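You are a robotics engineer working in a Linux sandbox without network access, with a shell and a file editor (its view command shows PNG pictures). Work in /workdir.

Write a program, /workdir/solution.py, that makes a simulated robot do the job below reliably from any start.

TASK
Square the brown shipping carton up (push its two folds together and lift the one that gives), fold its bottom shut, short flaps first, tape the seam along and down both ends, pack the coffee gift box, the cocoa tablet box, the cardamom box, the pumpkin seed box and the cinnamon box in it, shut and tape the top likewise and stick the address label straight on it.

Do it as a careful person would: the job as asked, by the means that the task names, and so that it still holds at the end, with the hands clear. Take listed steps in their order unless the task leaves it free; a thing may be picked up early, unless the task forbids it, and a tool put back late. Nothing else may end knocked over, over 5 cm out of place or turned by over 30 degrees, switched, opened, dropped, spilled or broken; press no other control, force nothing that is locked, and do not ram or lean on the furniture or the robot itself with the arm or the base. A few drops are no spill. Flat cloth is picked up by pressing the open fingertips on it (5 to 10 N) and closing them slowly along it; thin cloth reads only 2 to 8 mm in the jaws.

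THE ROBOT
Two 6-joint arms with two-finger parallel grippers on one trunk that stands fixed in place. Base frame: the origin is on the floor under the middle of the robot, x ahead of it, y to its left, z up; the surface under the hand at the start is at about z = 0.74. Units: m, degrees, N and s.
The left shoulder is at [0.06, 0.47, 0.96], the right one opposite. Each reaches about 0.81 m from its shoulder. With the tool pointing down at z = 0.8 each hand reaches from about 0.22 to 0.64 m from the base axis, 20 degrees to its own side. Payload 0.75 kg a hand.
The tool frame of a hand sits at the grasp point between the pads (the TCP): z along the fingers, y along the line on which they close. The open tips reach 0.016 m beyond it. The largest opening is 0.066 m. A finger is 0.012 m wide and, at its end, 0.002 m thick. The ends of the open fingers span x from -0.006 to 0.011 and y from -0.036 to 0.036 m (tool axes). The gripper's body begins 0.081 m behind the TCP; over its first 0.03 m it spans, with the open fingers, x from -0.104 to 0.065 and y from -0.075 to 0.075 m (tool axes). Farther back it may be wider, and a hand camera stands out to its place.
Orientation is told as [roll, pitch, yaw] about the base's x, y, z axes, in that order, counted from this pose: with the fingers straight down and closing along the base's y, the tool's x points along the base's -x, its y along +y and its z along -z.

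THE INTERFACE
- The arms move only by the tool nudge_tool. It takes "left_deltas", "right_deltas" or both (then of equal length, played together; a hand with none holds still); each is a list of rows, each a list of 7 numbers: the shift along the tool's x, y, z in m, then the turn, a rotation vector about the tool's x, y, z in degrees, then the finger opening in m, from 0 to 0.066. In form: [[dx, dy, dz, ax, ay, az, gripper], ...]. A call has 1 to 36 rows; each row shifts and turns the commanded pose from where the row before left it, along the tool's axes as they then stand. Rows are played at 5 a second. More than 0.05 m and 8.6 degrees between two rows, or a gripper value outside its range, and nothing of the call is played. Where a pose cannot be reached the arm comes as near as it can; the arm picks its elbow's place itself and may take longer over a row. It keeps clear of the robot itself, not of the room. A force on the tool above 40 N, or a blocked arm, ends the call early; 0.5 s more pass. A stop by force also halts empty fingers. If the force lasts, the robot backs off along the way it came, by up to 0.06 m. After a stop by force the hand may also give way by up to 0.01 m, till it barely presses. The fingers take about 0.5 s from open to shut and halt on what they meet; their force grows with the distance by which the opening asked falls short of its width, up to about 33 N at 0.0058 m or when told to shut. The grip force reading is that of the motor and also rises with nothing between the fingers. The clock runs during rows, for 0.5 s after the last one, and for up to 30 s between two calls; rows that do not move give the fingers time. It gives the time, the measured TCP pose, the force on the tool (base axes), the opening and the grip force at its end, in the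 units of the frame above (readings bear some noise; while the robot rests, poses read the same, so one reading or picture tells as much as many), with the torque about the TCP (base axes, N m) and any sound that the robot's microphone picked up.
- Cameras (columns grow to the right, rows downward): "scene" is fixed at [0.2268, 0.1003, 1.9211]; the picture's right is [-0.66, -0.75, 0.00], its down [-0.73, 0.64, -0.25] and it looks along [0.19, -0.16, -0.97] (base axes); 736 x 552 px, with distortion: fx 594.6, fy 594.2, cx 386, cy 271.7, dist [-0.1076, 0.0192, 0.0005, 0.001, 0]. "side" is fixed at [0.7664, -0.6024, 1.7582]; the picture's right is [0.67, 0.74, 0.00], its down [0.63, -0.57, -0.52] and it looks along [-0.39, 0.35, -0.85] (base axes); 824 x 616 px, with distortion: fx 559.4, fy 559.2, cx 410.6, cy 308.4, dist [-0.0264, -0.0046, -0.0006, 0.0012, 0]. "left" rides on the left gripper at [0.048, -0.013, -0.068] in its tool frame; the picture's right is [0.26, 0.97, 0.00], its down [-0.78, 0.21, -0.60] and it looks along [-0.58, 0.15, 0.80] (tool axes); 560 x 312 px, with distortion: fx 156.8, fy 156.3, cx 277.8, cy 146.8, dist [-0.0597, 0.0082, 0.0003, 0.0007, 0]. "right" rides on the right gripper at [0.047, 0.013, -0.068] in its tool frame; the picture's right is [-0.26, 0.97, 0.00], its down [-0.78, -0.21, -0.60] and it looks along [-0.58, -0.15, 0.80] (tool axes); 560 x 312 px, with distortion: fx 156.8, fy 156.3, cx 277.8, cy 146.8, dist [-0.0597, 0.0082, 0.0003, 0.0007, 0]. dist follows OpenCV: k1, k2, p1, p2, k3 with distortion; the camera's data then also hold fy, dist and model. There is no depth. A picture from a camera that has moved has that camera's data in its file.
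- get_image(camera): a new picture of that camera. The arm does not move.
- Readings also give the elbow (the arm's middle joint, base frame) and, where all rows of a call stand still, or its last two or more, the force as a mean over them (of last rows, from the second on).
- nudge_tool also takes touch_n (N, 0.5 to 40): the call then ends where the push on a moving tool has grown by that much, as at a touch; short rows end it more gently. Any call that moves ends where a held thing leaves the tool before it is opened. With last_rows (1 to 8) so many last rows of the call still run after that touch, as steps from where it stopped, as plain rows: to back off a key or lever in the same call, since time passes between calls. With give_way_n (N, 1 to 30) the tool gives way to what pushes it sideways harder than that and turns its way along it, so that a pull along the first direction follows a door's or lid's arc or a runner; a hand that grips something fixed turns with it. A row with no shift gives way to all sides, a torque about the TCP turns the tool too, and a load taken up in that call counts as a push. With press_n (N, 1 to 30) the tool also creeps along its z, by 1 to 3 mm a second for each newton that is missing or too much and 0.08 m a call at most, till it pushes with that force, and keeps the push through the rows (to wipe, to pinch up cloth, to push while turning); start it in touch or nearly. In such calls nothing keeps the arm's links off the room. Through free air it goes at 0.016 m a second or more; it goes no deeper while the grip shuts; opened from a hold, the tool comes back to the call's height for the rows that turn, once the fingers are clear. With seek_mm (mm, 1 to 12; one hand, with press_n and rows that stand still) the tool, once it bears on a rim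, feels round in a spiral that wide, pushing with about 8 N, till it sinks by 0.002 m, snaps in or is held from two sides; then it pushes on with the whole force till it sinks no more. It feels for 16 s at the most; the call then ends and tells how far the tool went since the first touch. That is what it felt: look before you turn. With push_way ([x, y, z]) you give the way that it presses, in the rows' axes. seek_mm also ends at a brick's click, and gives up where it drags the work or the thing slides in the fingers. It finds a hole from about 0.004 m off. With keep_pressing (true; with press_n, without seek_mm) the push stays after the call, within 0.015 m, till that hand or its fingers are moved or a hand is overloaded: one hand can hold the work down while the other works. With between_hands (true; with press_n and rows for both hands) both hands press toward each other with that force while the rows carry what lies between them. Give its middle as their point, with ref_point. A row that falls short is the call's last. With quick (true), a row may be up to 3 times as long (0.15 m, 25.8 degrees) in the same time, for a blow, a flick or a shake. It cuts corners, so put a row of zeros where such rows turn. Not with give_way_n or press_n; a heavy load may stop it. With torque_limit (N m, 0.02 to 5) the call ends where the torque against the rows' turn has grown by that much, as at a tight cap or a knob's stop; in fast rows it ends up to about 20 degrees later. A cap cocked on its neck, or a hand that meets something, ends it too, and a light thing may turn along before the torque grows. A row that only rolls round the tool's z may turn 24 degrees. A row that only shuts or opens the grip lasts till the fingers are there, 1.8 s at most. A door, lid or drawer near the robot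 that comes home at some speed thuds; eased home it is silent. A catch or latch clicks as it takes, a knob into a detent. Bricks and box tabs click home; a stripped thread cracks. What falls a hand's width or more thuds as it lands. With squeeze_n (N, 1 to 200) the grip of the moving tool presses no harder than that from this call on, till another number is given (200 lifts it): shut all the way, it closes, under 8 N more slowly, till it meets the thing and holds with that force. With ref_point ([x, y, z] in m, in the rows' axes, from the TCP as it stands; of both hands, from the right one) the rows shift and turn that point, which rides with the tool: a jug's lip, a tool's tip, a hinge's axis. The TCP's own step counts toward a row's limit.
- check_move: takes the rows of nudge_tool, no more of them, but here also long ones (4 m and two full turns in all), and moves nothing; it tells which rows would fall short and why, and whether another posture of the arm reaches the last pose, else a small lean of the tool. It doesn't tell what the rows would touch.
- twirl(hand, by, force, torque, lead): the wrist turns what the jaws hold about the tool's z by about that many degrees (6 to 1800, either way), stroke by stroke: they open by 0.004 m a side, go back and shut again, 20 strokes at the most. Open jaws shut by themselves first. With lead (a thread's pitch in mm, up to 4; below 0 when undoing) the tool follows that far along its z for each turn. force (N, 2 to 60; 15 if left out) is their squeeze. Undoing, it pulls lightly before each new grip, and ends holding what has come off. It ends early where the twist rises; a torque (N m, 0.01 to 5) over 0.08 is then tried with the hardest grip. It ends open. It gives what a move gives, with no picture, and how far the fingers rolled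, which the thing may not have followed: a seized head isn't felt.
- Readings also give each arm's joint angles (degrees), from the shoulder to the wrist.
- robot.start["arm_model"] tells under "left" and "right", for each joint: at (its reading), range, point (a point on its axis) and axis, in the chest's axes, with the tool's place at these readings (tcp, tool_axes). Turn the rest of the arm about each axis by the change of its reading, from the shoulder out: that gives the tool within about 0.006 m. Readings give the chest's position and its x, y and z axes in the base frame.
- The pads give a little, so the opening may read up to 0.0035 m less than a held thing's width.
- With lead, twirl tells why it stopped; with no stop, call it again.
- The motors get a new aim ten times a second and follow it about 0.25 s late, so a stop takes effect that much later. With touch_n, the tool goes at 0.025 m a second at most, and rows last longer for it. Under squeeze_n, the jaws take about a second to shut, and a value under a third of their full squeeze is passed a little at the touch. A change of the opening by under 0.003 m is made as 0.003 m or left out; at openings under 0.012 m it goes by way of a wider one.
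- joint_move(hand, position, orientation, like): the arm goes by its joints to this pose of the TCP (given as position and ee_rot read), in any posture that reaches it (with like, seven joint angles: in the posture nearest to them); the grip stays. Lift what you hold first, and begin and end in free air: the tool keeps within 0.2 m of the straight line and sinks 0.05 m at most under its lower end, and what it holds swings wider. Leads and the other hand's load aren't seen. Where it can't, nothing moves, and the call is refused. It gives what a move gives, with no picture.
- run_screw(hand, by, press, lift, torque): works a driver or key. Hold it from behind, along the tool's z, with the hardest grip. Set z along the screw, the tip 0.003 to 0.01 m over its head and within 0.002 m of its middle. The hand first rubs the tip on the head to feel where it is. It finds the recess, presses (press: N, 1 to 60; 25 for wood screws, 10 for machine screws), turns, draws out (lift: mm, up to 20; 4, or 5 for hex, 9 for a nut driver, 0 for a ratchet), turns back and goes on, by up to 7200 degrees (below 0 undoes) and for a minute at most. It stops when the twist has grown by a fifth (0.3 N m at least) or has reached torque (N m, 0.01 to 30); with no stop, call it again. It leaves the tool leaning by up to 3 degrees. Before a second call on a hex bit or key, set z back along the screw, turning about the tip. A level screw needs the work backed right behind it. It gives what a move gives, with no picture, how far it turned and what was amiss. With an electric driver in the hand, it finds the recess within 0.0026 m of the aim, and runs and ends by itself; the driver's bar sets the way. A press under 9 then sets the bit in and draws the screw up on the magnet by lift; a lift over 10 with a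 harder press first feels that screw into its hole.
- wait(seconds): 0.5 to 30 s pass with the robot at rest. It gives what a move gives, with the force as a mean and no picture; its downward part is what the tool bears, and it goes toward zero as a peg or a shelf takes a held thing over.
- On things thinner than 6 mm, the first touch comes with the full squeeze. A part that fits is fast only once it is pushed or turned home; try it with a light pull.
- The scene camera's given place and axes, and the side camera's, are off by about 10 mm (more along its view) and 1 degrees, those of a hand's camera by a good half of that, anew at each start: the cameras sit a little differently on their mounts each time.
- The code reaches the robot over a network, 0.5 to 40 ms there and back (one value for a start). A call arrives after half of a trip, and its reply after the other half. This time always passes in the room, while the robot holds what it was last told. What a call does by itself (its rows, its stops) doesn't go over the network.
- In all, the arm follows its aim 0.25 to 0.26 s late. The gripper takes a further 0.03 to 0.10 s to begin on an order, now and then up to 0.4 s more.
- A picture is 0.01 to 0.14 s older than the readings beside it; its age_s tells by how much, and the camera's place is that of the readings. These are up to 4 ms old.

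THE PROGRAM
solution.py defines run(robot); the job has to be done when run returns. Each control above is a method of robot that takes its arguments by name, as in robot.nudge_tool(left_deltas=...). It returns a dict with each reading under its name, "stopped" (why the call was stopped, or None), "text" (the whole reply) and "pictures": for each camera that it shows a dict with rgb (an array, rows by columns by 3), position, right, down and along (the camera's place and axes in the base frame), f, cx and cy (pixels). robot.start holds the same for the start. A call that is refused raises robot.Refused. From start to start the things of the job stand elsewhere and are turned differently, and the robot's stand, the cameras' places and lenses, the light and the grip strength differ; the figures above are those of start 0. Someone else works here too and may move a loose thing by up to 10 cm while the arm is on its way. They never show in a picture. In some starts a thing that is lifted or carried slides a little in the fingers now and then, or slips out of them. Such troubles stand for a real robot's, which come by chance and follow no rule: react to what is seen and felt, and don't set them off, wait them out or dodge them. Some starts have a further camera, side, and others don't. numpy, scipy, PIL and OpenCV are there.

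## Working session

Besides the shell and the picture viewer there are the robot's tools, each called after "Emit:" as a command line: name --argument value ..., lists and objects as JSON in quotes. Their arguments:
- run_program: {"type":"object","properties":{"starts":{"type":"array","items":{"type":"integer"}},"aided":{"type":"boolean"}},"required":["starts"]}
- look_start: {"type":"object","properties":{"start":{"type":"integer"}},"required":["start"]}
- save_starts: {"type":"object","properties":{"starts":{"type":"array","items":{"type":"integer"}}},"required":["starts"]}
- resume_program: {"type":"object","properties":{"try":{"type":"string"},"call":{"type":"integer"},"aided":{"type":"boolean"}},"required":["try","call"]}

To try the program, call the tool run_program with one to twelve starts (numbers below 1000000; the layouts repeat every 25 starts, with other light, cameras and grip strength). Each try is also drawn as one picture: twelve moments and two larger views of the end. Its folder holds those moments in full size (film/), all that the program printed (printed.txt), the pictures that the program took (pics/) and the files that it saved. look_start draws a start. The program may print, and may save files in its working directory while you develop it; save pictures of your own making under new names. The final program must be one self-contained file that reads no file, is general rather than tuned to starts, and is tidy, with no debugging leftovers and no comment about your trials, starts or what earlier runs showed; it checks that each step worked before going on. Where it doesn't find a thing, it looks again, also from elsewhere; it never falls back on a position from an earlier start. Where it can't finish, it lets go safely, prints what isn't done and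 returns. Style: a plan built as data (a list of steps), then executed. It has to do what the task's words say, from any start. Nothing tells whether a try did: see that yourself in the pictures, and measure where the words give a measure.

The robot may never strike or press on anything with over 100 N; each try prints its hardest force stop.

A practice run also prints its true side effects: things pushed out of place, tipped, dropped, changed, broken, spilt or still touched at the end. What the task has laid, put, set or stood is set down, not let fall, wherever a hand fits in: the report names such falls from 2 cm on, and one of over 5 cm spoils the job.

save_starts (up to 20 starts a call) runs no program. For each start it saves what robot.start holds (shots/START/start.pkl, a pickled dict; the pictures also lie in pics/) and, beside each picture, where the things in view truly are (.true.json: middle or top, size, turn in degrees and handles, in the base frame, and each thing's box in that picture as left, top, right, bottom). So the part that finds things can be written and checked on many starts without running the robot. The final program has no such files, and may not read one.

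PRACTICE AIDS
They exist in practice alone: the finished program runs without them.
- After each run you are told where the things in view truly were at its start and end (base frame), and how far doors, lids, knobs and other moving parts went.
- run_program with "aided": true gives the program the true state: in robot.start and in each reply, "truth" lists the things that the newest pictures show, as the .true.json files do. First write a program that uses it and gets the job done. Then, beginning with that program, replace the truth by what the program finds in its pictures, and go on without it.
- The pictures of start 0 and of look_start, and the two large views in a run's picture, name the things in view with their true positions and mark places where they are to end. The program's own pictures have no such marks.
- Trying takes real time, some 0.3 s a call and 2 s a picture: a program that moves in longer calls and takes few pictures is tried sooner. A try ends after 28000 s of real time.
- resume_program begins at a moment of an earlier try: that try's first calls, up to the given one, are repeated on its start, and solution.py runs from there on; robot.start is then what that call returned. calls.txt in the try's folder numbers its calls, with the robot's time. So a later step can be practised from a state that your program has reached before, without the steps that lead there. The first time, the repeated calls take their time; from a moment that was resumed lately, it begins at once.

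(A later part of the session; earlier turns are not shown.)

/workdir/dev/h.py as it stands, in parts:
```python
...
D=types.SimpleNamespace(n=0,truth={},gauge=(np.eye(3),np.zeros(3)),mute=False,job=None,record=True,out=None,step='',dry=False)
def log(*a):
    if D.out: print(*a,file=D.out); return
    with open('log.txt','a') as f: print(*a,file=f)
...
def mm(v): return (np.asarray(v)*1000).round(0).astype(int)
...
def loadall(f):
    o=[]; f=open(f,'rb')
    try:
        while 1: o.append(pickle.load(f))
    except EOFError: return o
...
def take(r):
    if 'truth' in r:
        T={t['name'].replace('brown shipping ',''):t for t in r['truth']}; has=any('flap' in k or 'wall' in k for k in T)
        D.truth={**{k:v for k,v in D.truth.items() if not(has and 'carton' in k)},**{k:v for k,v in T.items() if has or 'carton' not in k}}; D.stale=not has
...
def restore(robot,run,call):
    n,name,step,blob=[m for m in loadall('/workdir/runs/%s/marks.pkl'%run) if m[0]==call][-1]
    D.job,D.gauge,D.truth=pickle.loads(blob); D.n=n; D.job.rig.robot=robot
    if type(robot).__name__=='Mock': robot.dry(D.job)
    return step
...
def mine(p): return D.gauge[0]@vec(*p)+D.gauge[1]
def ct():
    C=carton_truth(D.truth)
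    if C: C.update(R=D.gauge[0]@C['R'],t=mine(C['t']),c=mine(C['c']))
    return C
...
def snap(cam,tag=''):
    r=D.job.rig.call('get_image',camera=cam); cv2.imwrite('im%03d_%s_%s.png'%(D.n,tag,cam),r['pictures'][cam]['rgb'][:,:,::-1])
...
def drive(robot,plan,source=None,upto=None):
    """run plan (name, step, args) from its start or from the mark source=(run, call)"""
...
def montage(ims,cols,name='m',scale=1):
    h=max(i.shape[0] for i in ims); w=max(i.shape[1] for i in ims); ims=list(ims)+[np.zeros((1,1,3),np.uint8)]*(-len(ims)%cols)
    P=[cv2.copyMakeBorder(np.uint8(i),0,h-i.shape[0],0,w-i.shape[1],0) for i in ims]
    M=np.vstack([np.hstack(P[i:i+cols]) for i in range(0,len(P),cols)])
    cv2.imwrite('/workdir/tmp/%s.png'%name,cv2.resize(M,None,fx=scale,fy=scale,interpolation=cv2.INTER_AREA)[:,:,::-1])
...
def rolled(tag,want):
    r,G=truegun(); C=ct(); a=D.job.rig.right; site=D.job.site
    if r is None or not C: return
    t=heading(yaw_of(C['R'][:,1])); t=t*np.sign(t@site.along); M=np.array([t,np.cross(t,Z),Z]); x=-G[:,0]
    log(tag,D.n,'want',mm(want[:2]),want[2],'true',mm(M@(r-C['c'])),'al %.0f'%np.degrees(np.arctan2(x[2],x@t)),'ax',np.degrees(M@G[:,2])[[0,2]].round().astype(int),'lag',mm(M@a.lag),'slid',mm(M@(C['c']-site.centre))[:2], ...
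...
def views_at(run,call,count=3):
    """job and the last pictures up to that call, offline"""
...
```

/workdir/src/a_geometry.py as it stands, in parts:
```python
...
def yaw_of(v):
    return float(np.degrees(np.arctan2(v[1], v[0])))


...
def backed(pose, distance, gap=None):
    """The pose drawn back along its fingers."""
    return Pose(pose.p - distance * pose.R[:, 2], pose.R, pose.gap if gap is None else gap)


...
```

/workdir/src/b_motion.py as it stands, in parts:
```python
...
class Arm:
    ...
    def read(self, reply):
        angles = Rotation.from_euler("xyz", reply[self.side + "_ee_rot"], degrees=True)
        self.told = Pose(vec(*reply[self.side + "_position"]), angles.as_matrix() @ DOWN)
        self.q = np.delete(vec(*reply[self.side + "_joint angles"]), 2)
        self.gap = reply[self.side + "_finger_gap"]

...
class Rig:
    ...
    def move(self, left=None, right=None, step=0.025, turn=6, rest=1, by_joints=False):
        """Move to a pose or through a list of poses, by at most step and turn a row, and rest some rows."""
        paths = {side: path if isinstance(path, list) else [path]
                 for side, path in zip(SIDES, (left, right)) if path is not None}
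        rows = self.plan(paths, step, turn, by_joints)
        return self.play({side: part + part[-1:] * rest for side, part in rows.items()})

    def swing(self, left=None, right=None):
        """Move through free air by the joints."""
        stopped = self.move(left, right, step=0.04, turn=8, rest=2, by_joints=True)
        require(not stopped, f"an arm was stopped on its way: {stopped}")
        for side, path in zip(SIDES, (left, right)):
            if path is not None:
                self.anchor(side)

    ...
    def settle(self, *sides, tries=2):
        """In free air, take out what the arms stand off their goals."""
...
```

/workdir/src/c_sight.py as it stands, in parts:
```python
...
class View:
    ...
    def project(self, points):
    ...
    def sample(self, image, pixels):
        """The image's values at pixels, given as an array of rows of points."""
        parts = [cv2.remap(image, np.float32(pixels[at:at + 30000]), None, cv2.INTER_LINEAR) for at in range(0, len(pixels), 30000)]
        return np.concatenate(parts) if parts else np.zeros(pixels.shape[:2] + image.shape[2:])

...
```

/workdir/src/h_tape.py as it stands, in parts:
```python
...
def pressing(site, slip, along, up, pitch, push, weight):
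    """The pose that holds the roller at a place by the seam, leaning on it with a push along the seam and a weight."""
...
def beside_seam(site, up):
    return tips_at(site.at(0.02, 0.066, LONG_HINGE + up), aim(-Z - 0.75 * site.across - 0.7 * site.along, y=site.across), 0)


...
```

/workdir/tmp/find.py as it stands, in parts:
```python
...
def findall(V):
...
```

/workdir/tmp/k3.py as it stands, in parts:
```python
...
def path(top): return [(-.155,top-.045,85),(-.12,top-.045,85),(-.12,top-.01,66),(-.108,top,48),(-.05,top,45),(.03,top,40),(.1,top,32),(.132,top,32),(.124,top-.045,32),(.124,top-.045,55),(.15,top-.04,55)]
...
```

```bash
cd /workdir; cat > tools/calls.py <<'E'
"""python tools/calls.py run from to [thing...]: tips, forces and truth per call"""
exec(open('/workdir/dev/h.py').read())
run=os.path.basename(glob.glob('/workdir/runs/%s*'%sys.argv[1])[0]); a,b=map(int,sys.argv[2:4]); D.record=False; D.out=sys.stdout
n0=max(m[0] for m in loadall('/workdir/runs/%s/marks.pkl'%run) if m[0]<=a); restore(None,run,n0); job=D.job
for n,k,r in loadall('/workdir/runs/%s/replies.pkl'%run):
    if not(n0<n<=b and r): continue
    take(r)
    if n<a or 'left_position' not in r: continue
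    o=[]
    for arm in job.rig.arms.values(): arm.read(r); o+=['|',mm(arm.tips),'F',vec(*r[arm.side+'_contact_force']).round().astype(int),'%.4f'%arm.gap]
    for name in sys.argv[4:]:
        if name=='carton': C=ct(); o+=['th %.0f'%C['th'],mm(C['t']),'%.0f tilt %.0f'%(yaw_of(C['R'][:,0]),np.degrees(np.arccos(np.abs(C['R'][2]).max())))] if C else []; continue
        for key,t in D.truth.items():
            if name in key: o+=[mm(mine(t['centre'])),t['yaw'],t.get('tilt')]
    print(n,k[:5],*o,r.get('stopped') or '')
E
python tools/calls.py 090_start5 33 39 cocoa carton; python tools/calls.py 089_start5 33 39 cocoa carton; python tools/calls.py 090_start22 54 62 carton;  python tools/calls.py 090_start4 213 221 coffee
```

```text
33 nudge | [474 263 862] F [-9  4  1] 0.0399 | [ 489 -127  861] F [-12  -9   0] 0.0399 [486 347 758] 142.0 0 th 2 [495 152 742] 2 tilt 0 
34 nudge | [475 266 772] F [ 3 -2  4] 0.0399 | [ 491 -134  777] F [2 2 4] 0.0399 [486 347 758] 142.0 0 th 2 [495 152 742] 2 tilt 0 
35 nudge | [475 269 769] F [-9  4  2] 0.0399 | [ 492 -133  775] F [-8 -6  2] 0.0399 [486 347 758] 142.0 0 th 2 [495 152 742] 2 tilt 0 
36 nudge | [475 267 769] F [-6  2  1] 0.0399 | [ 491 -133  775] F [-5 -4  3] 0.0399 [486 347 758] 142.0 0 th 2 [495 152 742] 2 tilt 0 
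37 nudge | [474 287 740] F [1 0 4] 0.0399 | [ 489 -152  741] F [-5 -2  5] 0.0399 [486 347 758] 142.0 0 th 2 [495 152 742] 2 tilt 0 
38 nudge | [470 244 748] F [-2  3 -3] 0.0399 | [ 479 -110  749] F [-3 -4 -4] 0.0399 [486 356 758] 139.0 0 th 2 [488 183 744] 2 tilt 1 
39 nudge | [476 251 749] F [ 5 -2  1] 0.0399 | [ 475 -105  801] F [-1  0 -6] 0.0399 [486 358 758] 138.0 0 th 2 [488 186 742] 2 tilt 0 
33 nudge | [474 261 862] F [-9  5  0] 0.0399 | [ 493 -128  863] F [-13 -10  -1] 0.0399 [486 347 758] 142.0 0 th 2 [495 152 742] 2 tilt 0 
34 nudge | [475 266 772] F [ 2 -2  5] 0.0399 | [ 493 -134  778] F [2 2 4] 0.0399 [486 347 758] 142.0 0 th 2 [495 152 742] 2 tilt 0 
35 nudge | [476 267 770] F [2 0 4] 0.0399 | [ 489 -132  774] F [2 1 4] 0.0399 [486 347 758] 142.0 0 th 2 [495 152 742] 2 tilt 0 
36 nudge | [476 267 770] F [2 0 3] 0.0399 | [ 489 -134  773] F [3 2 2] 0.0399 [486 347 758] 142.0 0 th 2 [495 152 742] 2 tilt 0 
37 nudge | [474 289 740] F [0 0 4] 0.0399 | [ 488 -154  741] F [-6 -3  6] 0.0399 [486 347 758] 142.0 0 th 2 [495 152 742] 2 tilt 0 
38 nudge | [477 274 739] F [-1 22 -5] 0.0399 | [ 491 -140  742] F [ -6 -25  -2] 0.0396 [486 347 758] 142.0 0 th 3 [496 154 743] 3 tilt 0 
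39 nudge | [478 272 740] F [ 4 12 -2] 0.0399 | [ 488 -130  799] F [  0 -15  -3] 0.0403 [486 347 758] 142.0 0 th 23 [496 151 743] 2 tilt 0 
54 nudge | [ 288  313 1076] F [ 4 -3  1] 0.0661 | [347  11 848] F [ 3  7 -6] 0.0661 th 28 [484 120 742] -4 tilt 0 
55 nudge | [ 288  313 1076] F [ 4 -3  2] 0.0661 | [347  12 848] F [ 3  9 -5] 0.0661 th 28 [484 120 742] -4 tilt 0 
56 nudge | [ 287  313 1076] F [ 4 -2  1] 0.0661 | [442  36 903] F [ 0  1 -6] 0.0025 th 22 [514 130 793] -3 tilt 23 
57 nudge | [ 287  314 1076] F [ 3 -2  0] 0.0661 | [ 438  -75 1008] F [-14  -8  -2] 0.0025 th 44 [313 -55 880] -19 tilt 10 
58 nudge | [ 287  314 1077] F [ 3 -2  0] 0.0661 | [ 440  -74 1005] F [-8 -4  7] 0.0025 th 42 [315 -52 881] -31 tilt 9 
59 nudge | [ 287  314 1077] F [ 3 -1  1] 0.0661 | [441 -76 991] F [-4 -2  0] 0.0304 th 42 [319 -51 882] -34 tilt 9 
60 nudge | [ 287  314 1077] F [ 3 -2  0] 0.0661 | [ 461 -118 1058] F [ 0  1 -6] 0.0304 th 42 [302 -65 875] 2 tilt 15 
61 nudge | [ 287  314 1077] F [ 3 -1  0] 0.0661 | [ 289 -356 1073] F [7 3 2] 0.0655 th 28 [ 234 -115  809] 19 tilt 25 
213 nudge | [359 310 824] F [1 0 2] 0.0660 | [ 291 -352 1076] F [ 2  1 -4] 0.0657 [337 306 760] -80.0 0 
215 nudge | [350 310 790] F [3 0 2] 0.0660 | [ 291 -352 1076] F [ 2  2 -4] 0.0657 [337 306 760] -80.0 0 
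216 nudge | [350 310 790] F [ 7 -3 -5] 0.0660 | [ 291 -352 1076] F [ 3  1 -3] 0.0657 [337 306 760] -80.0 0 
217 nudge | [352 311 792] F [-2 -1 -6] 0.0660 | [ 291 -352 1076] F [ 2  2 -3] 0.0657 [337 306 760] -80.0 0 
218 nudge | [342 308 761] F [ 3 -1  4] 0.0660 | [ 291 -353 1077] F [ 3  2 -1] 0.0657 [337 306 760] -80.0 0 
219 nudge | [341 308 760] F [4 0 8] 0.0521 | [ 291 -353 1077] F [ 2  3 -1] 0.0657 [336 306 760] -80.0 0 
220 nudge | [340 308 808] F [1 0 1] 0.0000 | [ 291 -353 1077] F [2 0 2] 0.0657 [337 306 760] -79.0 0 stopped in row 5 (left hand): the held thing left the tool; the commanded pose is now the measured one
221 nudge | [344 306 811] F [-3  0 -5] 0.0000 | [ 291 -353 1077] F [0 0 1] 0.0657 [337 306 760] -79.0 0 
```

```bash
cd /workdir; cat > tmp/t.py <<'E'
exec(open('/workdir/dev/h.py').read())
run='090_start22'; D.record=False; D.out=sys.stdout; restore(None,run,52)
for n,k,r in loadall('/workdir/runs/%s/replies.pkl'%run):
    if 52<n<=60 and r:
        take(r); C=ct(); R=C['R']
        print(n,'x',R[:,0].round(2),'y',R[:,1].round(2),mm(C['c']),C['fl'],[ (k,mm(mine(t['centre'])),t['yaw']) for k,t in D.truth.items() if 'gun' in k])
print(D.job.loose['tape gun'].value)
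E
python tmp/t.py; ls runs/090_start22/film; cat runs/090_start22/calls.txt | sed -n 52,62p | cut -c1-100
```

```text
53 x [ 1.   -0.07  0.  ] y [ 0.07  1.   -0.  ] [479  46 784] {'bb': 0.0, 'rb': -0.0, 'fb': 0.4, 'lb': 0.0, 'bt': 0.0, 'rt': 0.2} [('red tape gun', array([ 588, -242,  769]), -13.0)]
54 x [ 1.   -0.07  0.  ] y [ 0.07  1.   -0.  ] [479  46 784] {'bb': 0.0, 'rb': -0.0, 'fb': 0.4, 'lb': 0.0, 'bt': 0.0, 'rt': 0.2} [('red tape gun', array([ 588, -242,  769]), -13.0)]
55 x [ 1.   -0.07  0.  ] y [ 0.07  1.   -0.  ] [479  46 784] {'bb': 0.0, 'rb': -0.0, 'fb': 0.4, 'lb': 0.0, 'bt': 0.0, 'rt': 0.2} [('red tape gun', array([ 588, -242,  769]), -13.0)]
56 x [ 0.92 -0.05 -0.4 ] y [0.05 1.   0.  ] [524  51 824] {'bb': -7.6, 'rb': -0.0, 'fb': 0.4, 'lb': 0.0, 'bt': -0.2, 'rt': 1.1} [('red tape gun', array([ 588, -242,  769]), -13.0)]
57 x [ 0.17 -0.06 -0.98] y [-0.25  0.96 -0.1 ] [387 -98 895] {'bb': -11.8, 'rb': -0.0, 'lb': 0.0, 'fb': 0.4, 'bt': -1.6, 'rt': 3.5} [('red tape gun', array([ 588, -242,  769]), -13.0)]
58 x [ 0.13 -0.08 -0.99] y [-0.25  0.96 -0.11] [387 -97 894] {'bb': -10.1, 'rb': -0.0, 'fb': 0.4, 'lb': 0.0, 'bt': -3.7, 'rt': 1.5} [('red tape gun', array([ 588, -242,  769]), -13.0)]
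59 x [ 0.13 -0.09 -0.99] y [-0.28  0.95 -0.12] [392 -94 895] {'bb': -3.9, 'rb': -0.0, 'fb': 0.4, 'lb': 0.0, 'bt': -1.1, 'rt': 1.4} [('red tape gun', array([ 588, -242,  769]), -13.0)]
60 x [ 0.26  0.01 -0.97] y [-0.29  0.95 -0.07] [ 374 -108  894] {'bb': -4.4, 'rb': -0.0, 'lb': 0.0, 'fb': 0.4, 'bt': -1.1, 'rt': 1.4} [('red tape gun', array([ 588, -242,  769]), -13.0)]
[  0.4976  -0.2381 347.4841]
00_0s.png
01_7s.png
02_23s.png
03_41s.png
04_56s.png
05_72s.png
06_72s.png
07_88s.png
08_101s.png
09_113s.png
10_133s.png
11_140s.png
52 112.9 s get_image
53 120.1 s nudge_tool
54 121.0 s nudge_tool
55 121.9 s nudge_tool
56 126.2 s nudge_tool
57 132.9 s nudge_tool
58 134.0 s nudge_tool
59 135.8 s nudge_tool
60 137.3 s nudge_tool
61 139.8 s nudge_tool
62 139.8 s get_image
```

View /workdir/runs/090_start22/film.png

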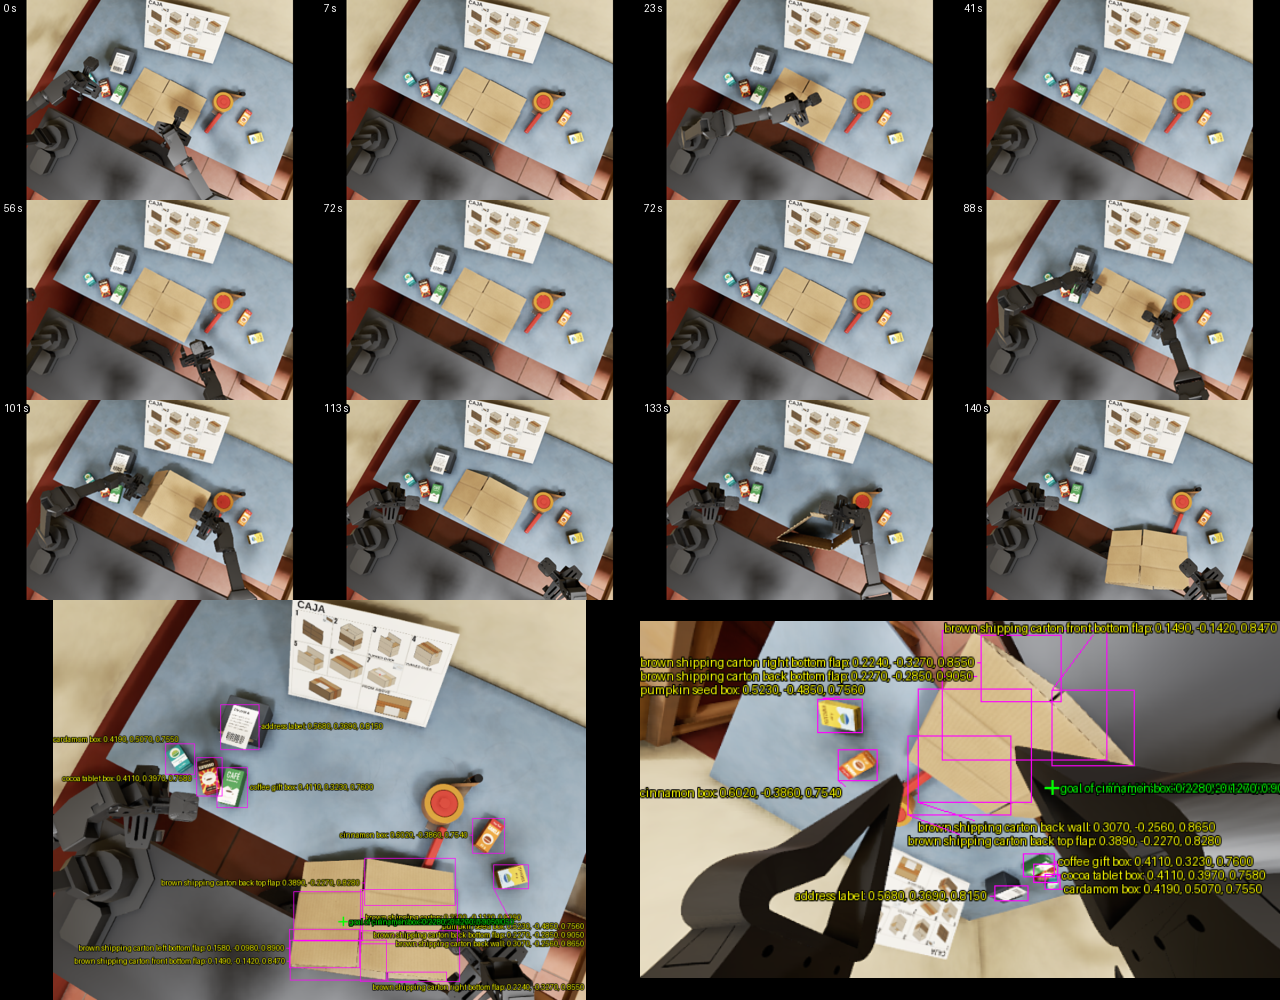

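```bash
cd /workdir; for f in $(grep -l 'snap' runs/*/log.txt); do awk -v f=$f '/ want /{p2=p1;p1=$0; if(s){ if ($0 ~ /want \[ *-/) {print f, s; print p3; print p2; print p1}; s=""}; p3=p2} /SND.*snap/{s=$0}' $f; done | cut -c1-120 | tail -60
```

```text
runs/088_start11/log.txt SND 379 snap rip rip

 378 want [-139    8] 84 true [-139   -4    5] al 82 ax [1 0] lag [-8 -2 -9] slid [-2  2] -0.2 fl 90 90 90 90 rips 1
 379 want [-139   46] 82 true [-138   -4   51] al 80 ax [1 1] lag [ -9  -2 -11] slid [-2  2] -0.2 fl 90 90 90 90 rips 3
runs/089_start22/log.txt SND 159 snap
 157 want [-85  70] 76 true [-133    2   64] al 64 ax [ 0 -4] lag [-13  -5   2] slid [-2  2] -0.2 fl 90 90 rips 1
 158 want [-85  70] 76 true [-132    2   64] al 64 ax [ 0 -5] lag [-11  -7  10] slid [-2  2] -0.2 fl 90 90 rips 1
 162 want [-40  70] 66 true [-136    5   35] al 68 ax [-2 -3] lag [-13  -2  -8] slid [89 -2] -1.3 fl 90 90 rips 2
runs/089_start5/log.txt SND 157 snap
 152 want [-85  70] 76 true [-133    7   63] al 62 ax [-1 -4] lag [-8 -4  8] slid [-2 -1] -0.0 fl 90 88 rips 1
 153 want [-85  70] 76 true [-136    6   53] al 62 ax [-1 -3] lag [-9 -3  2] slid [-2 -1] -0.0 fl 90 88 rips 2
 157 want [-40  70] 66 true [-139    1   26] al 60 ax [-1 -2] lag [-13  -3  -7] slid [64  1] 0.2 fl 90 88 rips 2
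runs/090_start13/log.txt SND 400 snap rip rip
 172 want [139  15] 46 true [140   3  -5] al 53 ax [-2  0] lag [ 3  3 -5] slid [-1 -1] -0.2 fl 90 90 rips 14
 399 want [-139    8] 84 true [-137   -6    3] al 80 ax [0 2] lag [-10  -6 -12] slid [-2 -1] 0.1 fl 90 90 90 90 rips 1
 400 want [-139   46] 82 true [-137   -4   41] al 78 ax [0 2] lag [ -9  -5 -12] slid [-2 -1] 0.1 fl 90 90 90 90 rips 3
runs/090_start24/log.txt SND 146 snap rip
 144 want [-127   70] 80 true [-102    4   72] al 85 ax [4 0] lag [ -2   1 -13] slid [-2 -2] -0.3 fl 90 90 rips 0
 145 want [-112   70] 78 true [-89   3  71] al 82 ax [4 0] lag [-1  2 -8] slid [-2 -2] -0.3 fl 90 90 rips 0
 146 want [-100   70] 76 true [-80   2  70] al 79 ax [ 4 -2] lag [-1  0  6] slid [-2 -2] -0.3 fl 90 90 rips 1
```

```bash
cd /workdir; ls runs/090_start7/fit2[45]*; python - <<'E'
import cv2,numpy as np
a=[cv2.imread('runs/090_start7/fit%d.jpg'%n) for n in (245,251)]
cv2.imwrite('tmp/m.png',np.vstack([x[100:560,200:1000] for x in a]))
E
```

```text
runs/090_start7/fit241.jpg
runs/090_start7/fit245.jpg
runs/090_start7/fit251.jpg
```

View /workdir/tmp/m.png

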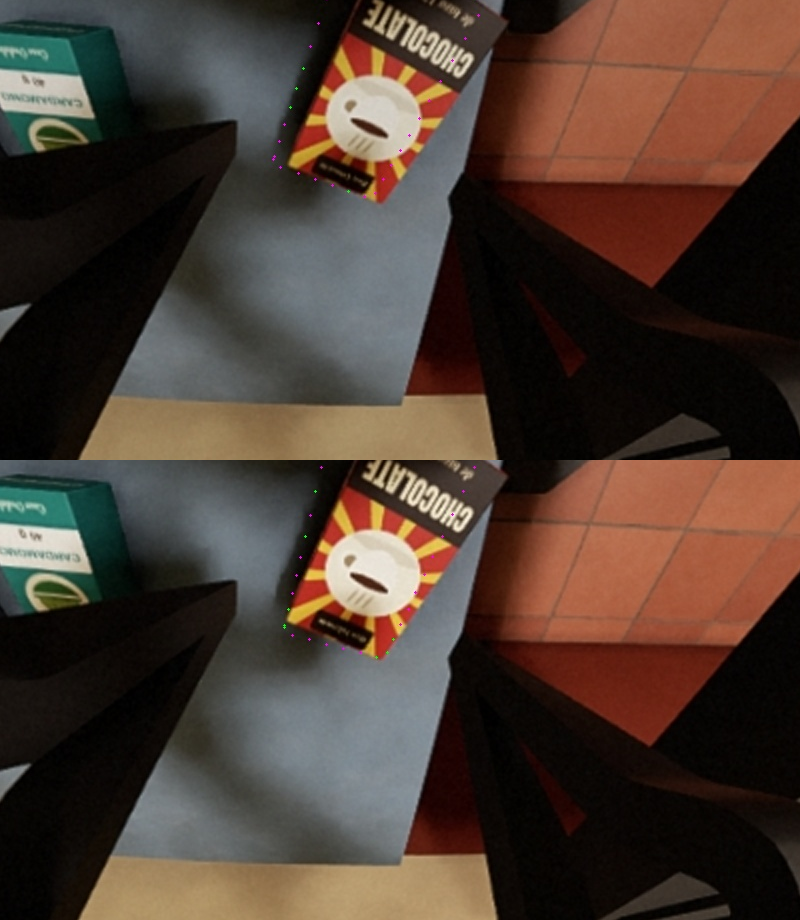

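```bash
cd /workdir; cat > solution.py <<'E'
exec(open('/workdir/dev/h.py').read())
def lab(job):
    rig,arm,site=job.rig,job.rig.right,job.site; D.mute=False
    end, top = vec(LENGTH / 2, LONG_HINGE) + SHEET / 2 + ROLLER_RADIUS
    slip=vec(0,0,0,0,0,0)
    rig.move(left=beside_seam(site,0.04)); rig.move(left=beside_seam(site, -0.019), step=0.008)
    def roll(across,*stages):
        s=site._replace(centre=site.centre+across*site.across)
        for st in stages:
            rig.move(right=pressing(s,slip,*st),step=0.004 if st[1]<top+.02 else .012,turn=3,rest=1); rolled('',st)
    log('lane 1: hop 25, hop 35, long lift')
    roll(-0.055,(0.05,top+.06,66,0,0),(-0.1,top+.03,70,0,0)); rig.settle('right')
    roll(-0.055,(-0.1,top+.005,70,0,0),(-0.1,top,70,1,6),(-0.07,top,70,2,6),(-0.07,top+.006,70,2,-1),(-0.045,top+.006,70,2,-1),(-0.045,top,70,2,6),(-0.02,top,70,2,6),
         (-0.02,top+.006,70,2,-1),(0,top+.006,70,2,-1),(0.01,top+.006,70,2,-1),(0.02,top+.006,70,2,-1),(0.03,top+.006,70,2,-1),(0.04,top+.006,70,2,-1),(0.05,top+.006,70,2,-1),(0.06,top+.006,70,2,-1),(0.06,top,70,2,6),(0.09,top,70,2,6),
         (0.09,top+.01,70,2,-1),(0.09,top+.03,70,0,-1),(0.09,top+.05,70,0,-1),(0.09,top+.08,70,0,-1))
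    snap('scene','a'); snap('left','a')
    rig.move(left=backed(beside_seam(site, 0.02), 0.08)); rig.swing(left=PARKED); snap('scene','b')
def run(robot):
    drive(robot,[('gunback1',lab)],('090_start13',174))
E
```

```text
(no output)
```

Emit:
resume_program --try "090_start13" --call 174 --aided true

```text
start 13: the program ran to its end; ended at 417 s after 32 calls; force stops 0; side effects: enc gun is still touched; picture: runs/091_start13/film.png
truly, at the start (base frame, m): coffee gift box middle [0.339, 0.268, 0.76], turned 8.0 degrees; brown shipping carton inside top [0.388, -0.015, 0.828], turned -109.0 degrees; cocoa tablet box middle [0.626, 0.339, 0.758], turned -89.0 degrees; cardamom box middle [0.311, 0.385, 0.755], turned -66.0 degrees; pumpkin seed box middle [0.418, -0.528, 0.756], turned -98.0 degrees; cinnamon box middle [0.363, -0.645, 0.754], turned -11.0 degrees; address label middle [0.499, 0.223, 0.815], turned -98.0 degrees; brown shipping carton back bottom flap middle [0.286, -0.16, 0.752], turned to 0.0 degrees (shut 90.0, open 0.0); brown shipping carton left bottom flap middle [0.356, 0.033, 0.749], turned to 0.0 degrees (shut 90.0, open 0.0); brown shipping carton back wall middle [0.375, -0.19, 0.752], turned to 178.0 degrees (shut 90.0, open 0.0); brown shipping carton front bottom flap middle [0.341, 0.001, 0.742], turned to 0.0 degrees (shut 90.0, open 0.0); brown shipping carton right wall middle [0.364, -0.224, 0.745], turned to 2.0 degrees (shut 90.0, open 0.0); brown shipping carton left wall middle [0.441, 0.004, 0.749], turned to 2.0 degrees (shut 90.0, open 0.0); brown shipping carton back top flap middle [0.464, -0.221, 0.752], turned to 0.0 degrees (shut 90.0, open 0.0); brown shipping carton right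 top flap middle [0.449, -0.253, 0.745], turned to -0.0 degrees (shut 90.0, open 0.0); label feeder middle [0.525, 0.219, 0.777], turned -98.0 degrees
truly, at the end (base frame, m): brown shipping carton middle [0.403, -0.113, 0.876], turned -22.0 degrees; coffee gift box middle [0.339, 0.268, 0.76], turned 8.0 degrees; brown shipping carton inside top [0.435, -0.032, 0.921], turned -22.0 degrees; cocoa tablet box middle [0.626, 0.339, 0.758], turned -89.0 degrees; cardamom box middle [0.311, 0.385, 0.755], turned -66.0 degrees; pumpkin seed box middle [0.418, -0.528, 0.756], turned -98.0 degrees; cinnamon box middle [0.363, -0.645, 0.754], turned -11.0 degrees; address label middle [0.499, 0.223, 0.815], turned -98.0 degrees; red tape gun middle [0.326, -0.049, 1.173], turned -19.0 degrees; brown shipping carton left bottom flap middle [0.36, 0.0, 0.922], turned to 92.0 degrees (shut 90.0, open 0.0); brown shipping carton front bottom flap middle [0.419, -0.072, 0.927], turned to 90.2 degrees (shut 90.0, open 0.0); brown shipping carton back bottom flap middle [0.446, 0.011, 0.927], turned to 90.3 degrees (shut 90.0, open 0.0); brown shipping carton left wall middle [0.319, 0.014, 0.876], turned to 92.0 degrees (shut 90.0, open 0.0); brown shipping carton right bottom flap middle [0.505, -0.061, 0.922], turned to 92.1 degrees (shut 90.0, open 0.0); brown shipping carton back wall middle [0.462, 0.051, 0.876], turned to 88.0 degrees (shut 90.0, open 0.0); brown shipping carton right wall middle [0.546, -0.076, 0.876], turned to 92.0 degrees (shut 90.0, open 0.0)
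truly, parts that move: brown shipping carton back bottom flap turns from 90 (shut) to 0 (open) degrees: 0 at the start, -8.7 to 90.3 on the way, 90.3 at the end; brown shipping carton left bottom flap turns from 90 (shut) to 0 (open) degrees: 0 at the start, -2.8 to 172 on the way, 92 at the end; brown shipping carton back wall turns from 90 (shut) to 0 (open) degrees: 178 at the start, 45 to 178 on the way, 88 at the end; brown shipping carton front bottom flap turns from 90 (shut) to 0 (open) degrees: 0 at the start, -1.5 to 90.3 on the way, 90.2 at the end; brown shipping carton right wall turns from 90 (shut) to 0 (open) degrees: 2 at the start, 2 to 135 on the way, 92 at the end; brown shipping carton left wall turns from 90 (shut) to 0 (open) degrees: 2 at the start, 2 to 135 on the way, 92 at the end; brown shipping carton back top flap turns from 90 (shut) to 0 (open) degrees: 0 at the start, -2.3 to 2.8 on the way, 1.6 at the end; brown shipping carton right top flap turns from 90 (shut) to 0 (open) degrees: -0 at the start, -0 to 3.5 on the way, 1.1 at the end
```

```bash
cd /workdir; cut -c1-130 runs/091*/log.txt; ls runs/091*/
```

```text
MARK 174 gunback1
lane 1: hop 25, hop 35, long lift
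 177 want [ 50 130] 66 true [ 77 -46 120] al 75 ax [-1 -1] lag [-2  3 -5] slid [-1  0] -0.2 fl 90 90 rips 14
 178 want [-100  100] 70 true [-73 -47  96] al 79 ax [-1 -2] lag [-1  1 -1] slid [-1  0] -0.2 fl 90 90 rips 14
 181 want [-100   75] 70 true [-69 -46  77] al 79 ax [-1 -2] lag [4 0 5] slid [-1  0] -0.2 fl 90 90 rips 14
 182 want [-100   70] 70 true [-69 -48  71] al 78 ax [-1 -3] lag [ 3  0 15] slid [-1  0] -0.2 fl 90 90 rips 14
 183 want [-70  70] 70 true [-57 -48  71] al 72 ax [-1 -3] lag [ 1 -1 13] slid [-1  0] -0.2 fl 90 90 rips 14
 184 want [-70  76] 70 true [-54 -47  77] al 73 ax [-1 -2] lag [ 2  0 -2] slid [-1  0] -0.2 fl 90 90 rips 14
 185 want [-45  76] 70 true [-32 -48  76] al 72 ax [-1 -1] lag [ 0  1 -2] slid [-1  0] -0.2 fl 90 90 rips 14
 186 want [-45  70] 70 true [-32 -49  71] al 72 ax [-1 -3] lag [ 1  0 13] slid [-1  0] -0.2 fl 90 90 rips 14
 187 want [-20  70] 70 true [ -7 -51  71] al 72 ax [-1 -2] lag [ 1 -1 13] slid [-1  0] -0.2 fl 90 90 rips 14
 188 want [-20  76] 70 true [ -5 -49  77] al 72 ax [-1 -1] lag [ 2  0 -1] slid [-2  0] -0.2 fl 90 90 rips 14
 189 want [ 0 76] 70 true [ 16 -50  77] al 73 ax [-1  0] lag [ 1  1 -1] slid [-2  0] -0.2 fl 90 90 rips 14
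 190 want [10 76] 70 true [ 23 -50  77] al 72 ax [-1 -1] lag [ 1  1 -1] slid [-2  0] -0.2 fl 90 90 rips 14
 191 want [20 76] 70 true [ 33 -48  77] al 72 ax [-1 -1] lag [ 0  1 -1] slid [-2  0] -0.2 fl 90 90 rips 14
 192 want [30 76] 70 true [ 43 -50  77] al 72 ax [-1 -1] lag [ 0  1 -1] slid [-2  0] -0.2 fl 90 90 rips 14
 193 want [40 76] 70 true [ 51 -50  77] al 72 ax [-1 -1] lag [0 0 0] slid [-2  0] -0.2 fl 90 90 rips 14
 194 want [50 76] 70 true [ 62 -50  77] al 72 ax [-1 -1] lag [0 1 0] slid [-2  0] -0.2 fl 90 90 rips 14
 195 want [60 76] 70 true [ 73 -50  77] al 72 ax [-1 -1] lag [0 0 0] slid [-2  0] -0.2 fl 90 90 rips 14
 196 want [60 70] 70 true [ 74 -51  71] al 73 ax [-1 -3] lag [ 0 -1 14] slid [-1  0] -0.2 fl 90 90 rips 14
 197 want [90 70] 70 true [102 -53  71] al 72 ax [-1 -2] lag [-1 -3 14] slid [-1  0] -0.2 fl 90 90 rips 14
 198 want [90 80] 70 true [105 -52  80] al 73 ax [ 0 -1] lag [ 0 -1 -2] slid [-2  0] -0.2 fl 90 90 rips 14
 199 want [ 90 100] 70 true [ 93 -55  98] al 71 ax [-1  0] lag [-1 -1 -4] slid [-2  0] -0.2 fl 90 90 rips 14
 200 want [ 90 120] 70 true [ 93 -52 119] al 71 ax [-1 -1] lag [-2 -1 -3] slid [-2  0] -0.2 fl 90 90 rips 14
 201 want [ 90 150] 70 true [ 91 -53 148] al 70 ax [-1 -1] lag [-2 -2 -4] slid [-2  0] -0.2 fl 90 90 rips 14
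done 0s 206  th=92 c [435 -34 876] yaw=157.8 tilt=0 bb=90 fb=90 lb=92 rb=92 lag [0 0 2] [ 1 -3  0]
MARK 206 end
calls.txt
film
film.png
im202_a_scene.png
im203_a_left.png
im206_b_scene.png
lib.py
log.txt
marks.pkl
pics
printed.txt
replies.pkl
solution.py
```

```bash
cd /workdir; python - <<'E'
import cv2,numpy as np
a=cv2.imread('runs/091_start13/im206_b_scene.png'); b=cv2.imread('runs/091_start13/im203_a_left.png')
a=cv2.resize(a[130:400,250:600],None,fx=2,fy=2,interpolation=cv2.INTER_CUBIC)
cv2.imwrite('tmp/m.png',a)
E
grep -o 'heard: .*' -h runs/090_start13/printed.txt | head -3; python - <<'E'
exec(open('/workdir/dev/h.py').read())
for n,k,r in loadall('/workdir/runs/090_start13/replies.pkl'):
    if r and n in (148,149,150,151,152,153,171,172,398,399,400,401): print(n,re.findall('heard.*',r['text']),r['time_s'])
E
```

```text
148 [] 305.9
149 ['heard: rip'] 308.5
150 ['heard: rip'] 310.2
151 [] 311.1
152 [] 312.9
153 ['heard: rip'] 314.6
171 [] 354.6
172 ['heard: snap'] 356.4
398 [] 901.5
399 ['heard: rip'] 904.7
400 ['heard: snap, rip, rip'] 907.2
401 [] 909.0
```

View /workdir/tmp/m.png

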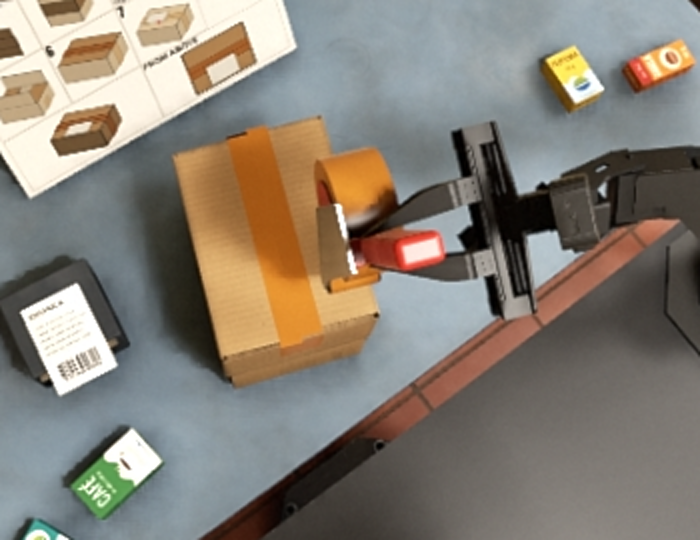

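```bash
cd /workdir; python - <<'E'
s=open('solution.py').read().replace('roll(-0.055,','roll(0,')
open('solution.py','w').write(s)
E
```

```text
(no output)
```

Emit:
resume_program --try "090_start13" --call 174 --aided true

```text
start 13: the program ran to its end; ended at 415 s after 31 calls; force stops 0; side effects: enc gun is still touched; picture: runs/092_start13/film.png
truly, at the start (base frame, m): coffee gift box middle [0.339, 0.268, 0.76], turned 8.0 degrees; brown shipping carton inside top [0.388, -0.015, 0.828], turned -109.0 degrees; cocoa tablet box middle [0.626, 0.339, 0.758], turned -89.0 degrees; cardamom box middle [0.311, 0.385, 0.755], turned -66.0 degrees; pumpkin seed box middle [0.418, -0.528, 0.756], turned -98.0 degrees; cinnamon box middle [0.363, -0.645, 0.754], turned -11.0 degrees; address label middle [0.499, 0.223, 0.815], turned -98.0 degrees; brown shipping carton back bottom flap middle [0.286, -0.16, 0.752], turned to 0.0 degrees (shut 90.0, open 0.0); brown shipping carton left bottom flap middle [0.356, 0.033, 0.749], turned to 0.0 degrees (shut 90.0, open 0.0); brown shipping carton back wall middle [0.375, -0.19, 0.752], turned to 178.0 degrees (shut 90.0, open 0.0); brown shipping carton front bottom flap middle [0.341, 0.001, 0.742], turned to 0.0 degrees (shut 90.0, open 0.0); brown shipping carton right wall middle [0.364, -0.224, 0.745], turned to 2.0 degrees (shut 90.0, open 0.0); brown shipping carton left wall middle [0.441, 0.004, 0.749], turned to 2.0 degrees (shut 90.0, open 0.0); brown shipping carton back top flap middle [0.464, -0.221, 0.752], turned to 0.0 degrees (shut 90.0, open 0.0); brown shipping carton right top flap middle [0.449, -0.253, 0.745], turned to -0.0 degrees (shut 90.0, open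 0.0); label feeder middle [0.525, 0.219, 0.777], turned -98.0 degrees
truly, at the end (base frame, m): brown shipping carton middle [0.403, -0.113, 0.876], turned -22.0 degrees; coffee gift box middle [0.339, 0.268, 0.76], turned 8.0 degrees; brown shipping carton inside top [0.435, -0.032, 0.921], turned -22.0 degrees; cocoa tablet box middle [0.626, 0.339, 0.758], turned -89.0 degrees; cardamom box middle [0.311, 0.385, 0.755], turned -66.0 degrees; pumpkin seed box middle [0.418, -0.528, 0.756], turned -98.0 degrees; cinnamon box middle [0.363, -0.645, 0.754], turned -11.0 degrees; address label middle [0.499, 0.223, 0.815], turned -98.0 degrees; red tape gun middle [0.346, 0.004, 1.171], turned -22.0 degrees; brown shipping carton left bottom flap middle [0.36, 0.0, 0.922], turned to 92.0 degrees (shut 90.0, open 0.0); brown shipping carton back bottom flap middle [0.446, 0.011, 0.927], turned to 90.3 degrees (shut 90.0, open 0.0); brown shipping carton front bottom flap middle [0.419, -0.072, 0.927], turned to 90.3 degrees (shut 90.0, open 0.0); brown shipping carton left wall middle [0.319, 0.014, 0.876], turned to 92.0 degrees (shut 90.0, open 0.0); brown shipping carton right bottom flap middle [0.505, -0.061, 0.922], turned to 92.1 degrees (shut 90.0, open 0.0); brown shipping carton back wall middle [0.462, 0.051, 0.876], turned to 88.0 degrees (shut 90.0, open 0.0); brown shipping carton right wall middle [0.546, -0.076, 0.876], turned to 92.0 degrees (shut 90.0, open 0.0)
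truly, parts that move: brown shipping carton back bottom flap turns from 90 (shut) to 0 (open) degrees: 0 at the start, 0 to 90.3 on the way, 90.3 at the end; brown shipping carton left bottom flap turns from 90 (shut) to 0 (open) degrees: 0 at the start, 0 to 92 on the way, 92 at the end; brown shipping carton back wall turns from 90 (shut) to 0 (open) degrees: 178 at the start, 88 to 178 on the way, 88 at the end; brown shipping carton front bottom flap turns from 90 (shut) to 0 (open) degrees: 0 at the start, 0 to 90.3 on the way, 90.3 at the end; brown shipping carton right wall turns from 90 (shut) to 0 (open) degrees: 2 at the start, 2 to 92 on the way, 92 at the end; brown shipping carton left wall turns from 90 (shut) to 0 (open) degrees: 2 at the start, 2 to 92 on the way, 92 at the end; brown shipping carton back top flap turns from 90 (shut) to 0 (open) degrees: 0 at the start, 0 to 1 on the way, 0.4 at the end; brown shipping carton right top flap turns from 90 (shut) to 0 (open) degrees: -0 at the start, -0 to -0 on the way, -0 at the end
```

```bash
cd /workdir; cut -c1-130 runs/092*/log.txt | sed 's/slid.*rips/rips/'
```

```text
MARK 174 gunback1
lane 1: hop 25, hop 35, long lift
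 177 want [ 50 130] 66 true [ 81   5 122] al 75 ax [-1 -1] lag [-1  0 -2] rips 14
 178 want [-100  100] 70 true [-70   8  95] al 79 ax [-1 -2] lag [-1  0 -1] rips 14
 180 want [-100   75] 70 true [-72   8  75] al 78 ax [-1 -2] lag [-1  0  3] rips 14
SND 181 rip
 181 want [-100   70] 70 true [-70   6  70] al 78 ax [ 0 -2] lag [ 0  2 15] rips 15
SND 182 rip
 182 want [-70  70] 70 true [-58   5  71] al 72 ax [-1 -2] lag [-1  0 13] rips 16
 183 want [-70  76] 70 true [-55   6  79] al 73 ax [-1 -1] lag [0 1 1] rips 16
 184 want [-45  76] 70 true [-32   6  71] al 73 ax [0 0] lag [-2  3 -6] rips 16
SND 185 rip
 185 want [-45  70] 70 true [-30   7  71] al 73 ax [-1 -3] lag [-1  0 13] rips 17
SND 186 rip
 186 want [-20  70] 70 true [-8  4 71] al 72 ax [ 0 -2] lag [-2 -1 13] rips 18
 187 want [-20  76] 70 true [-3  5 78] al 73 ax [ 0 -1] lag [ 0 -1  0] rips 18
 188 want [ 0 76] 70 true [15  6 73] al 73 ax [0 0] lag [-1  2 -5] rips 18
 189 want [10 76] 70 true [25  6 72] al 73 ax [ 0 -1] lag [-1  1 -5] rips 18
 190 want [20 76] 70 true [35  6 73] al 73 ax [-1 -1] lag [-1  2 -4] rips 18
 191 want [30 76] 70 true [44  4 73] al 73 ax [0 0] lag [-2  2 -4] rips 18
 192 want [40 76] 70 true [55  4 74] al 73 ax [0 0] lag [-2  1 -4] rips 18
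 193 want [50 76] 70 true [64  4 74] al 73 ax [0 0] lag [-2  2 -3] rips 18
 194 want [60 76] 70 true [74  4 74] al 73 ax [0 0] lag [-2  2 -3] rips 18
SND 195 snap rip
 195 want [60 70] 70 true [75  4 71] al 72 ax [ 0 -2] lag [ 0  1 14] rips 19
SND 196 rip rip
 196 want [90 70] 70 true [103   1  71] al 72 ax [ 0 -2] lag [-3 -1 14] rips 21
 197 want [90 80] 70 true [105   2  77] al 73 ax [0 0] lag [-1 -1 -4] rips 21
 198 want [ 90 100] 70 true [93  2 97] al 70 ax [0 0] lag [-3  1 -6] rips 21
 199 want [ 90 120] 70 true [ 93  -1 115] al 71 ax [1 1] lag [-3  1 -6] rips 21
 200 want [ 90 150] 70 true [ 95   1 146] al 71 ax [0 0] lag [-3  1 -6] rips 21
done 0s 205  th=92 c [435 -34 876] yaw=157.8 tilt=0 bb=90 fb=90 lb=92 rb=92 lag [-1  0  1] [ 3 -1 -1]
MARK 205 end
```

```bash
cd /workdir; grep -n 'MARK.*flip\|seen' runs/090_start13/log.txt | sed -n '/flip1/,+4p' | cut -c1-80; cat > tmp/t.py <<'E'
exec(open('/workdir/dev/h.py').read())
def wall(V,site,way,k=2000):
    a,u=np.meshgrid(np.arange(-.1,.1,1/k),np.arange(.07,-.07,-1/k))
    P=site.centre+site.level*Z+way*(.122)*site.along+a[...,None]*site.across+u[...,None]*Z
    return V.sample(V.rgb,V.project(P.reshape(-1,3)).reshape(*a.shape,2))
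ims=[]
for run in ('090_start13','090_start7','090_start4'):
    M={m[1]:m[0] for m in loadall('/workdir/runs/%s/marks.pkl'%run)}
    job,V=views_at(run,M['flip2']); restore(None,run,M['flip2']); s=D.job.site
    a,u=np.meshgrid(np.arange(-.1,.1,1/2000),np.arange(.07,-.07,-1/2000))
    P=s.centre+(s.level+.122)*Z+a[...,None]*s.across+u[...,None]*s.along
    ims.append(V[0].sample(V[0].rgb,V[0].project(P.reshape(-1,3)).reshape(*a.shape,2)))
    job,V=views_at(run,M['topack']); restore(None,run,M['topack']); s=D.job.site
    ims+=[wall(V[1],s,1),wall(V[2],s,-1)]
montage(ims,3)
E
python tmp/t.py
```

```text
97:MARK 186 flip1
106:  seen 199 [407 -21] [161  91  90  89  90  90] err [26 84] yaw -0.6 th -1.0 
108:MARK 199 flip2
117:  seen 213 [391 -47] [158  88   3   0   0   4] err [-2  0] yaw 0.1 th -3.9 m
120:  seen 226 [402   3] [157  88   3   0   0   2] err [-2  0] yaw -0.2 th -3.8 
```

View /workdir/tmp/m.png

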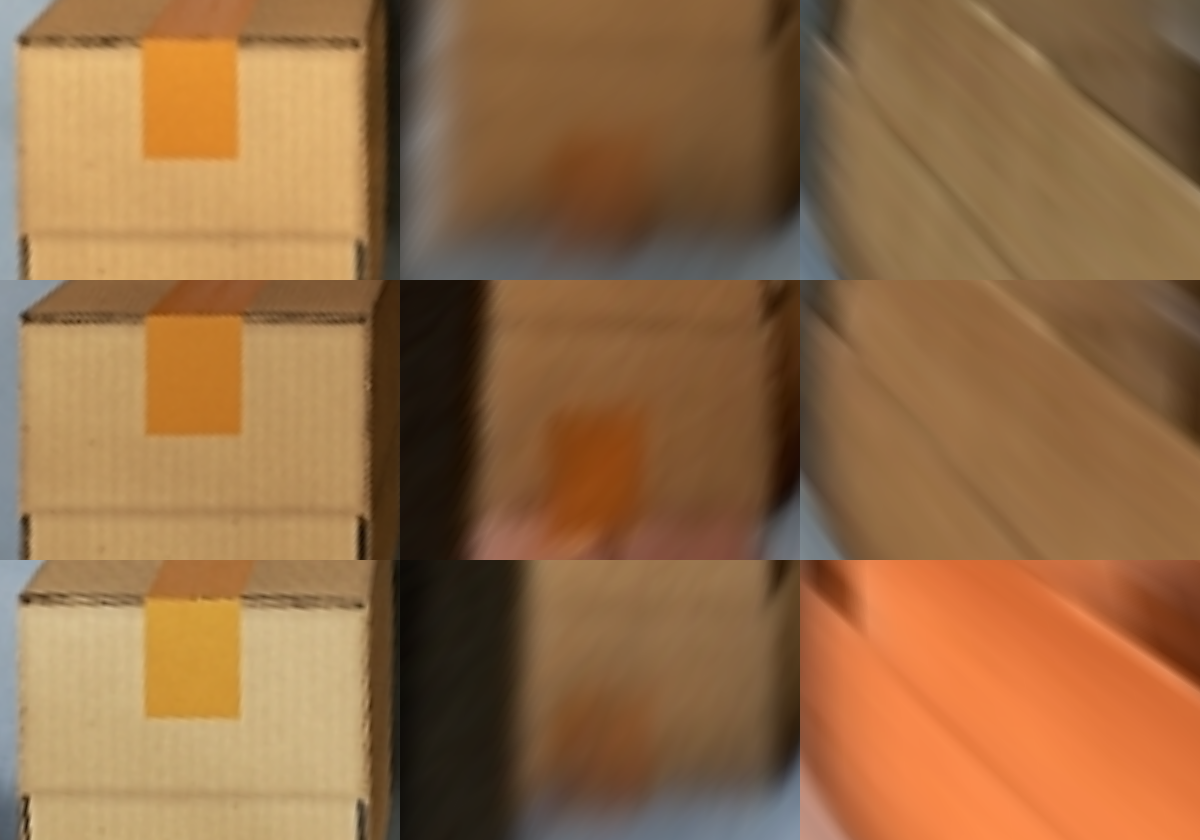

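```bash
cd /workdir; cat > tmp/mkover.py <<'E'
exec(open('/workdir/dev/h.py').read())
D.record=False; D.out=open(os.devnull,'w'); out=[]
for f in sorted(glob.glob('runs/*/log.txt')):
    run=f.split('/')[1]
    ev=[(int(m[0]),m[1]) for m in re.findall(r'over (\d+) (\w{4}) ',open(f).read())]
    if not ev or not os.path.exists('runs/%s/marks.pkl'%run): continue
    RR=loadall('runs/%s/replies.pkl'%run); MK=loadall('runs/%s/marks.pkl'%run)
    for n,short in ev:
        try:
            restore(None,run,max(m[0] for m in MK if m[0]<n))
        except Exception as e: continue
        job=D.job; name=[k for k in job.loose if k.startswith(short)][0]; sc=None; T=None
        for i,k,r in RR:
            if i>n or not r or i==0: continue
            if 'left_position' in r:
                for a in job.rig.arms.values(): a.read(r)
            if i>D.n: take(r)
            if k=='get_image':
                (cam,p),=r['pictures'].items()
                st=copy.deepcopy([(a.told,a.q,a.gap) for a in job.rig.arms.values()])
                if cam=='scene': sc=(r,st)
                if i==n: hv=(r,st,cam)
        t=D.truth.get(name) or D.truth.get('red '+name)
        if sc and t: out.append((run,n,name,pickle.dumps(job),sc,hv,mine(t['handles'][0] if 'gun' in name else t['centre']),t['yaw']+(0 if 'gun' in name else 90)+yaw_of(D.gauge[0][:,0])))
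pickle.dump(out,open('tmp/over.pkl','wb')); print(len(out),[sum(n in o[2] for o in out) for n in ('box','gun','label')])
E
python tmp/mkover.py
```

```text
Traceback (most recent call last):
  File "/workdir/tmp/mkover.py", line 12, in <module>
    job=D.job; name=[k for k in job.loose if k.startswith(short)][0]; sc=None; T=None
                    ~~~~~~~~~~~~~~~~~~~~~~~~~~~~~~~~~~~~~~~~~~~~~^^^
IndexError: list index out of range
```

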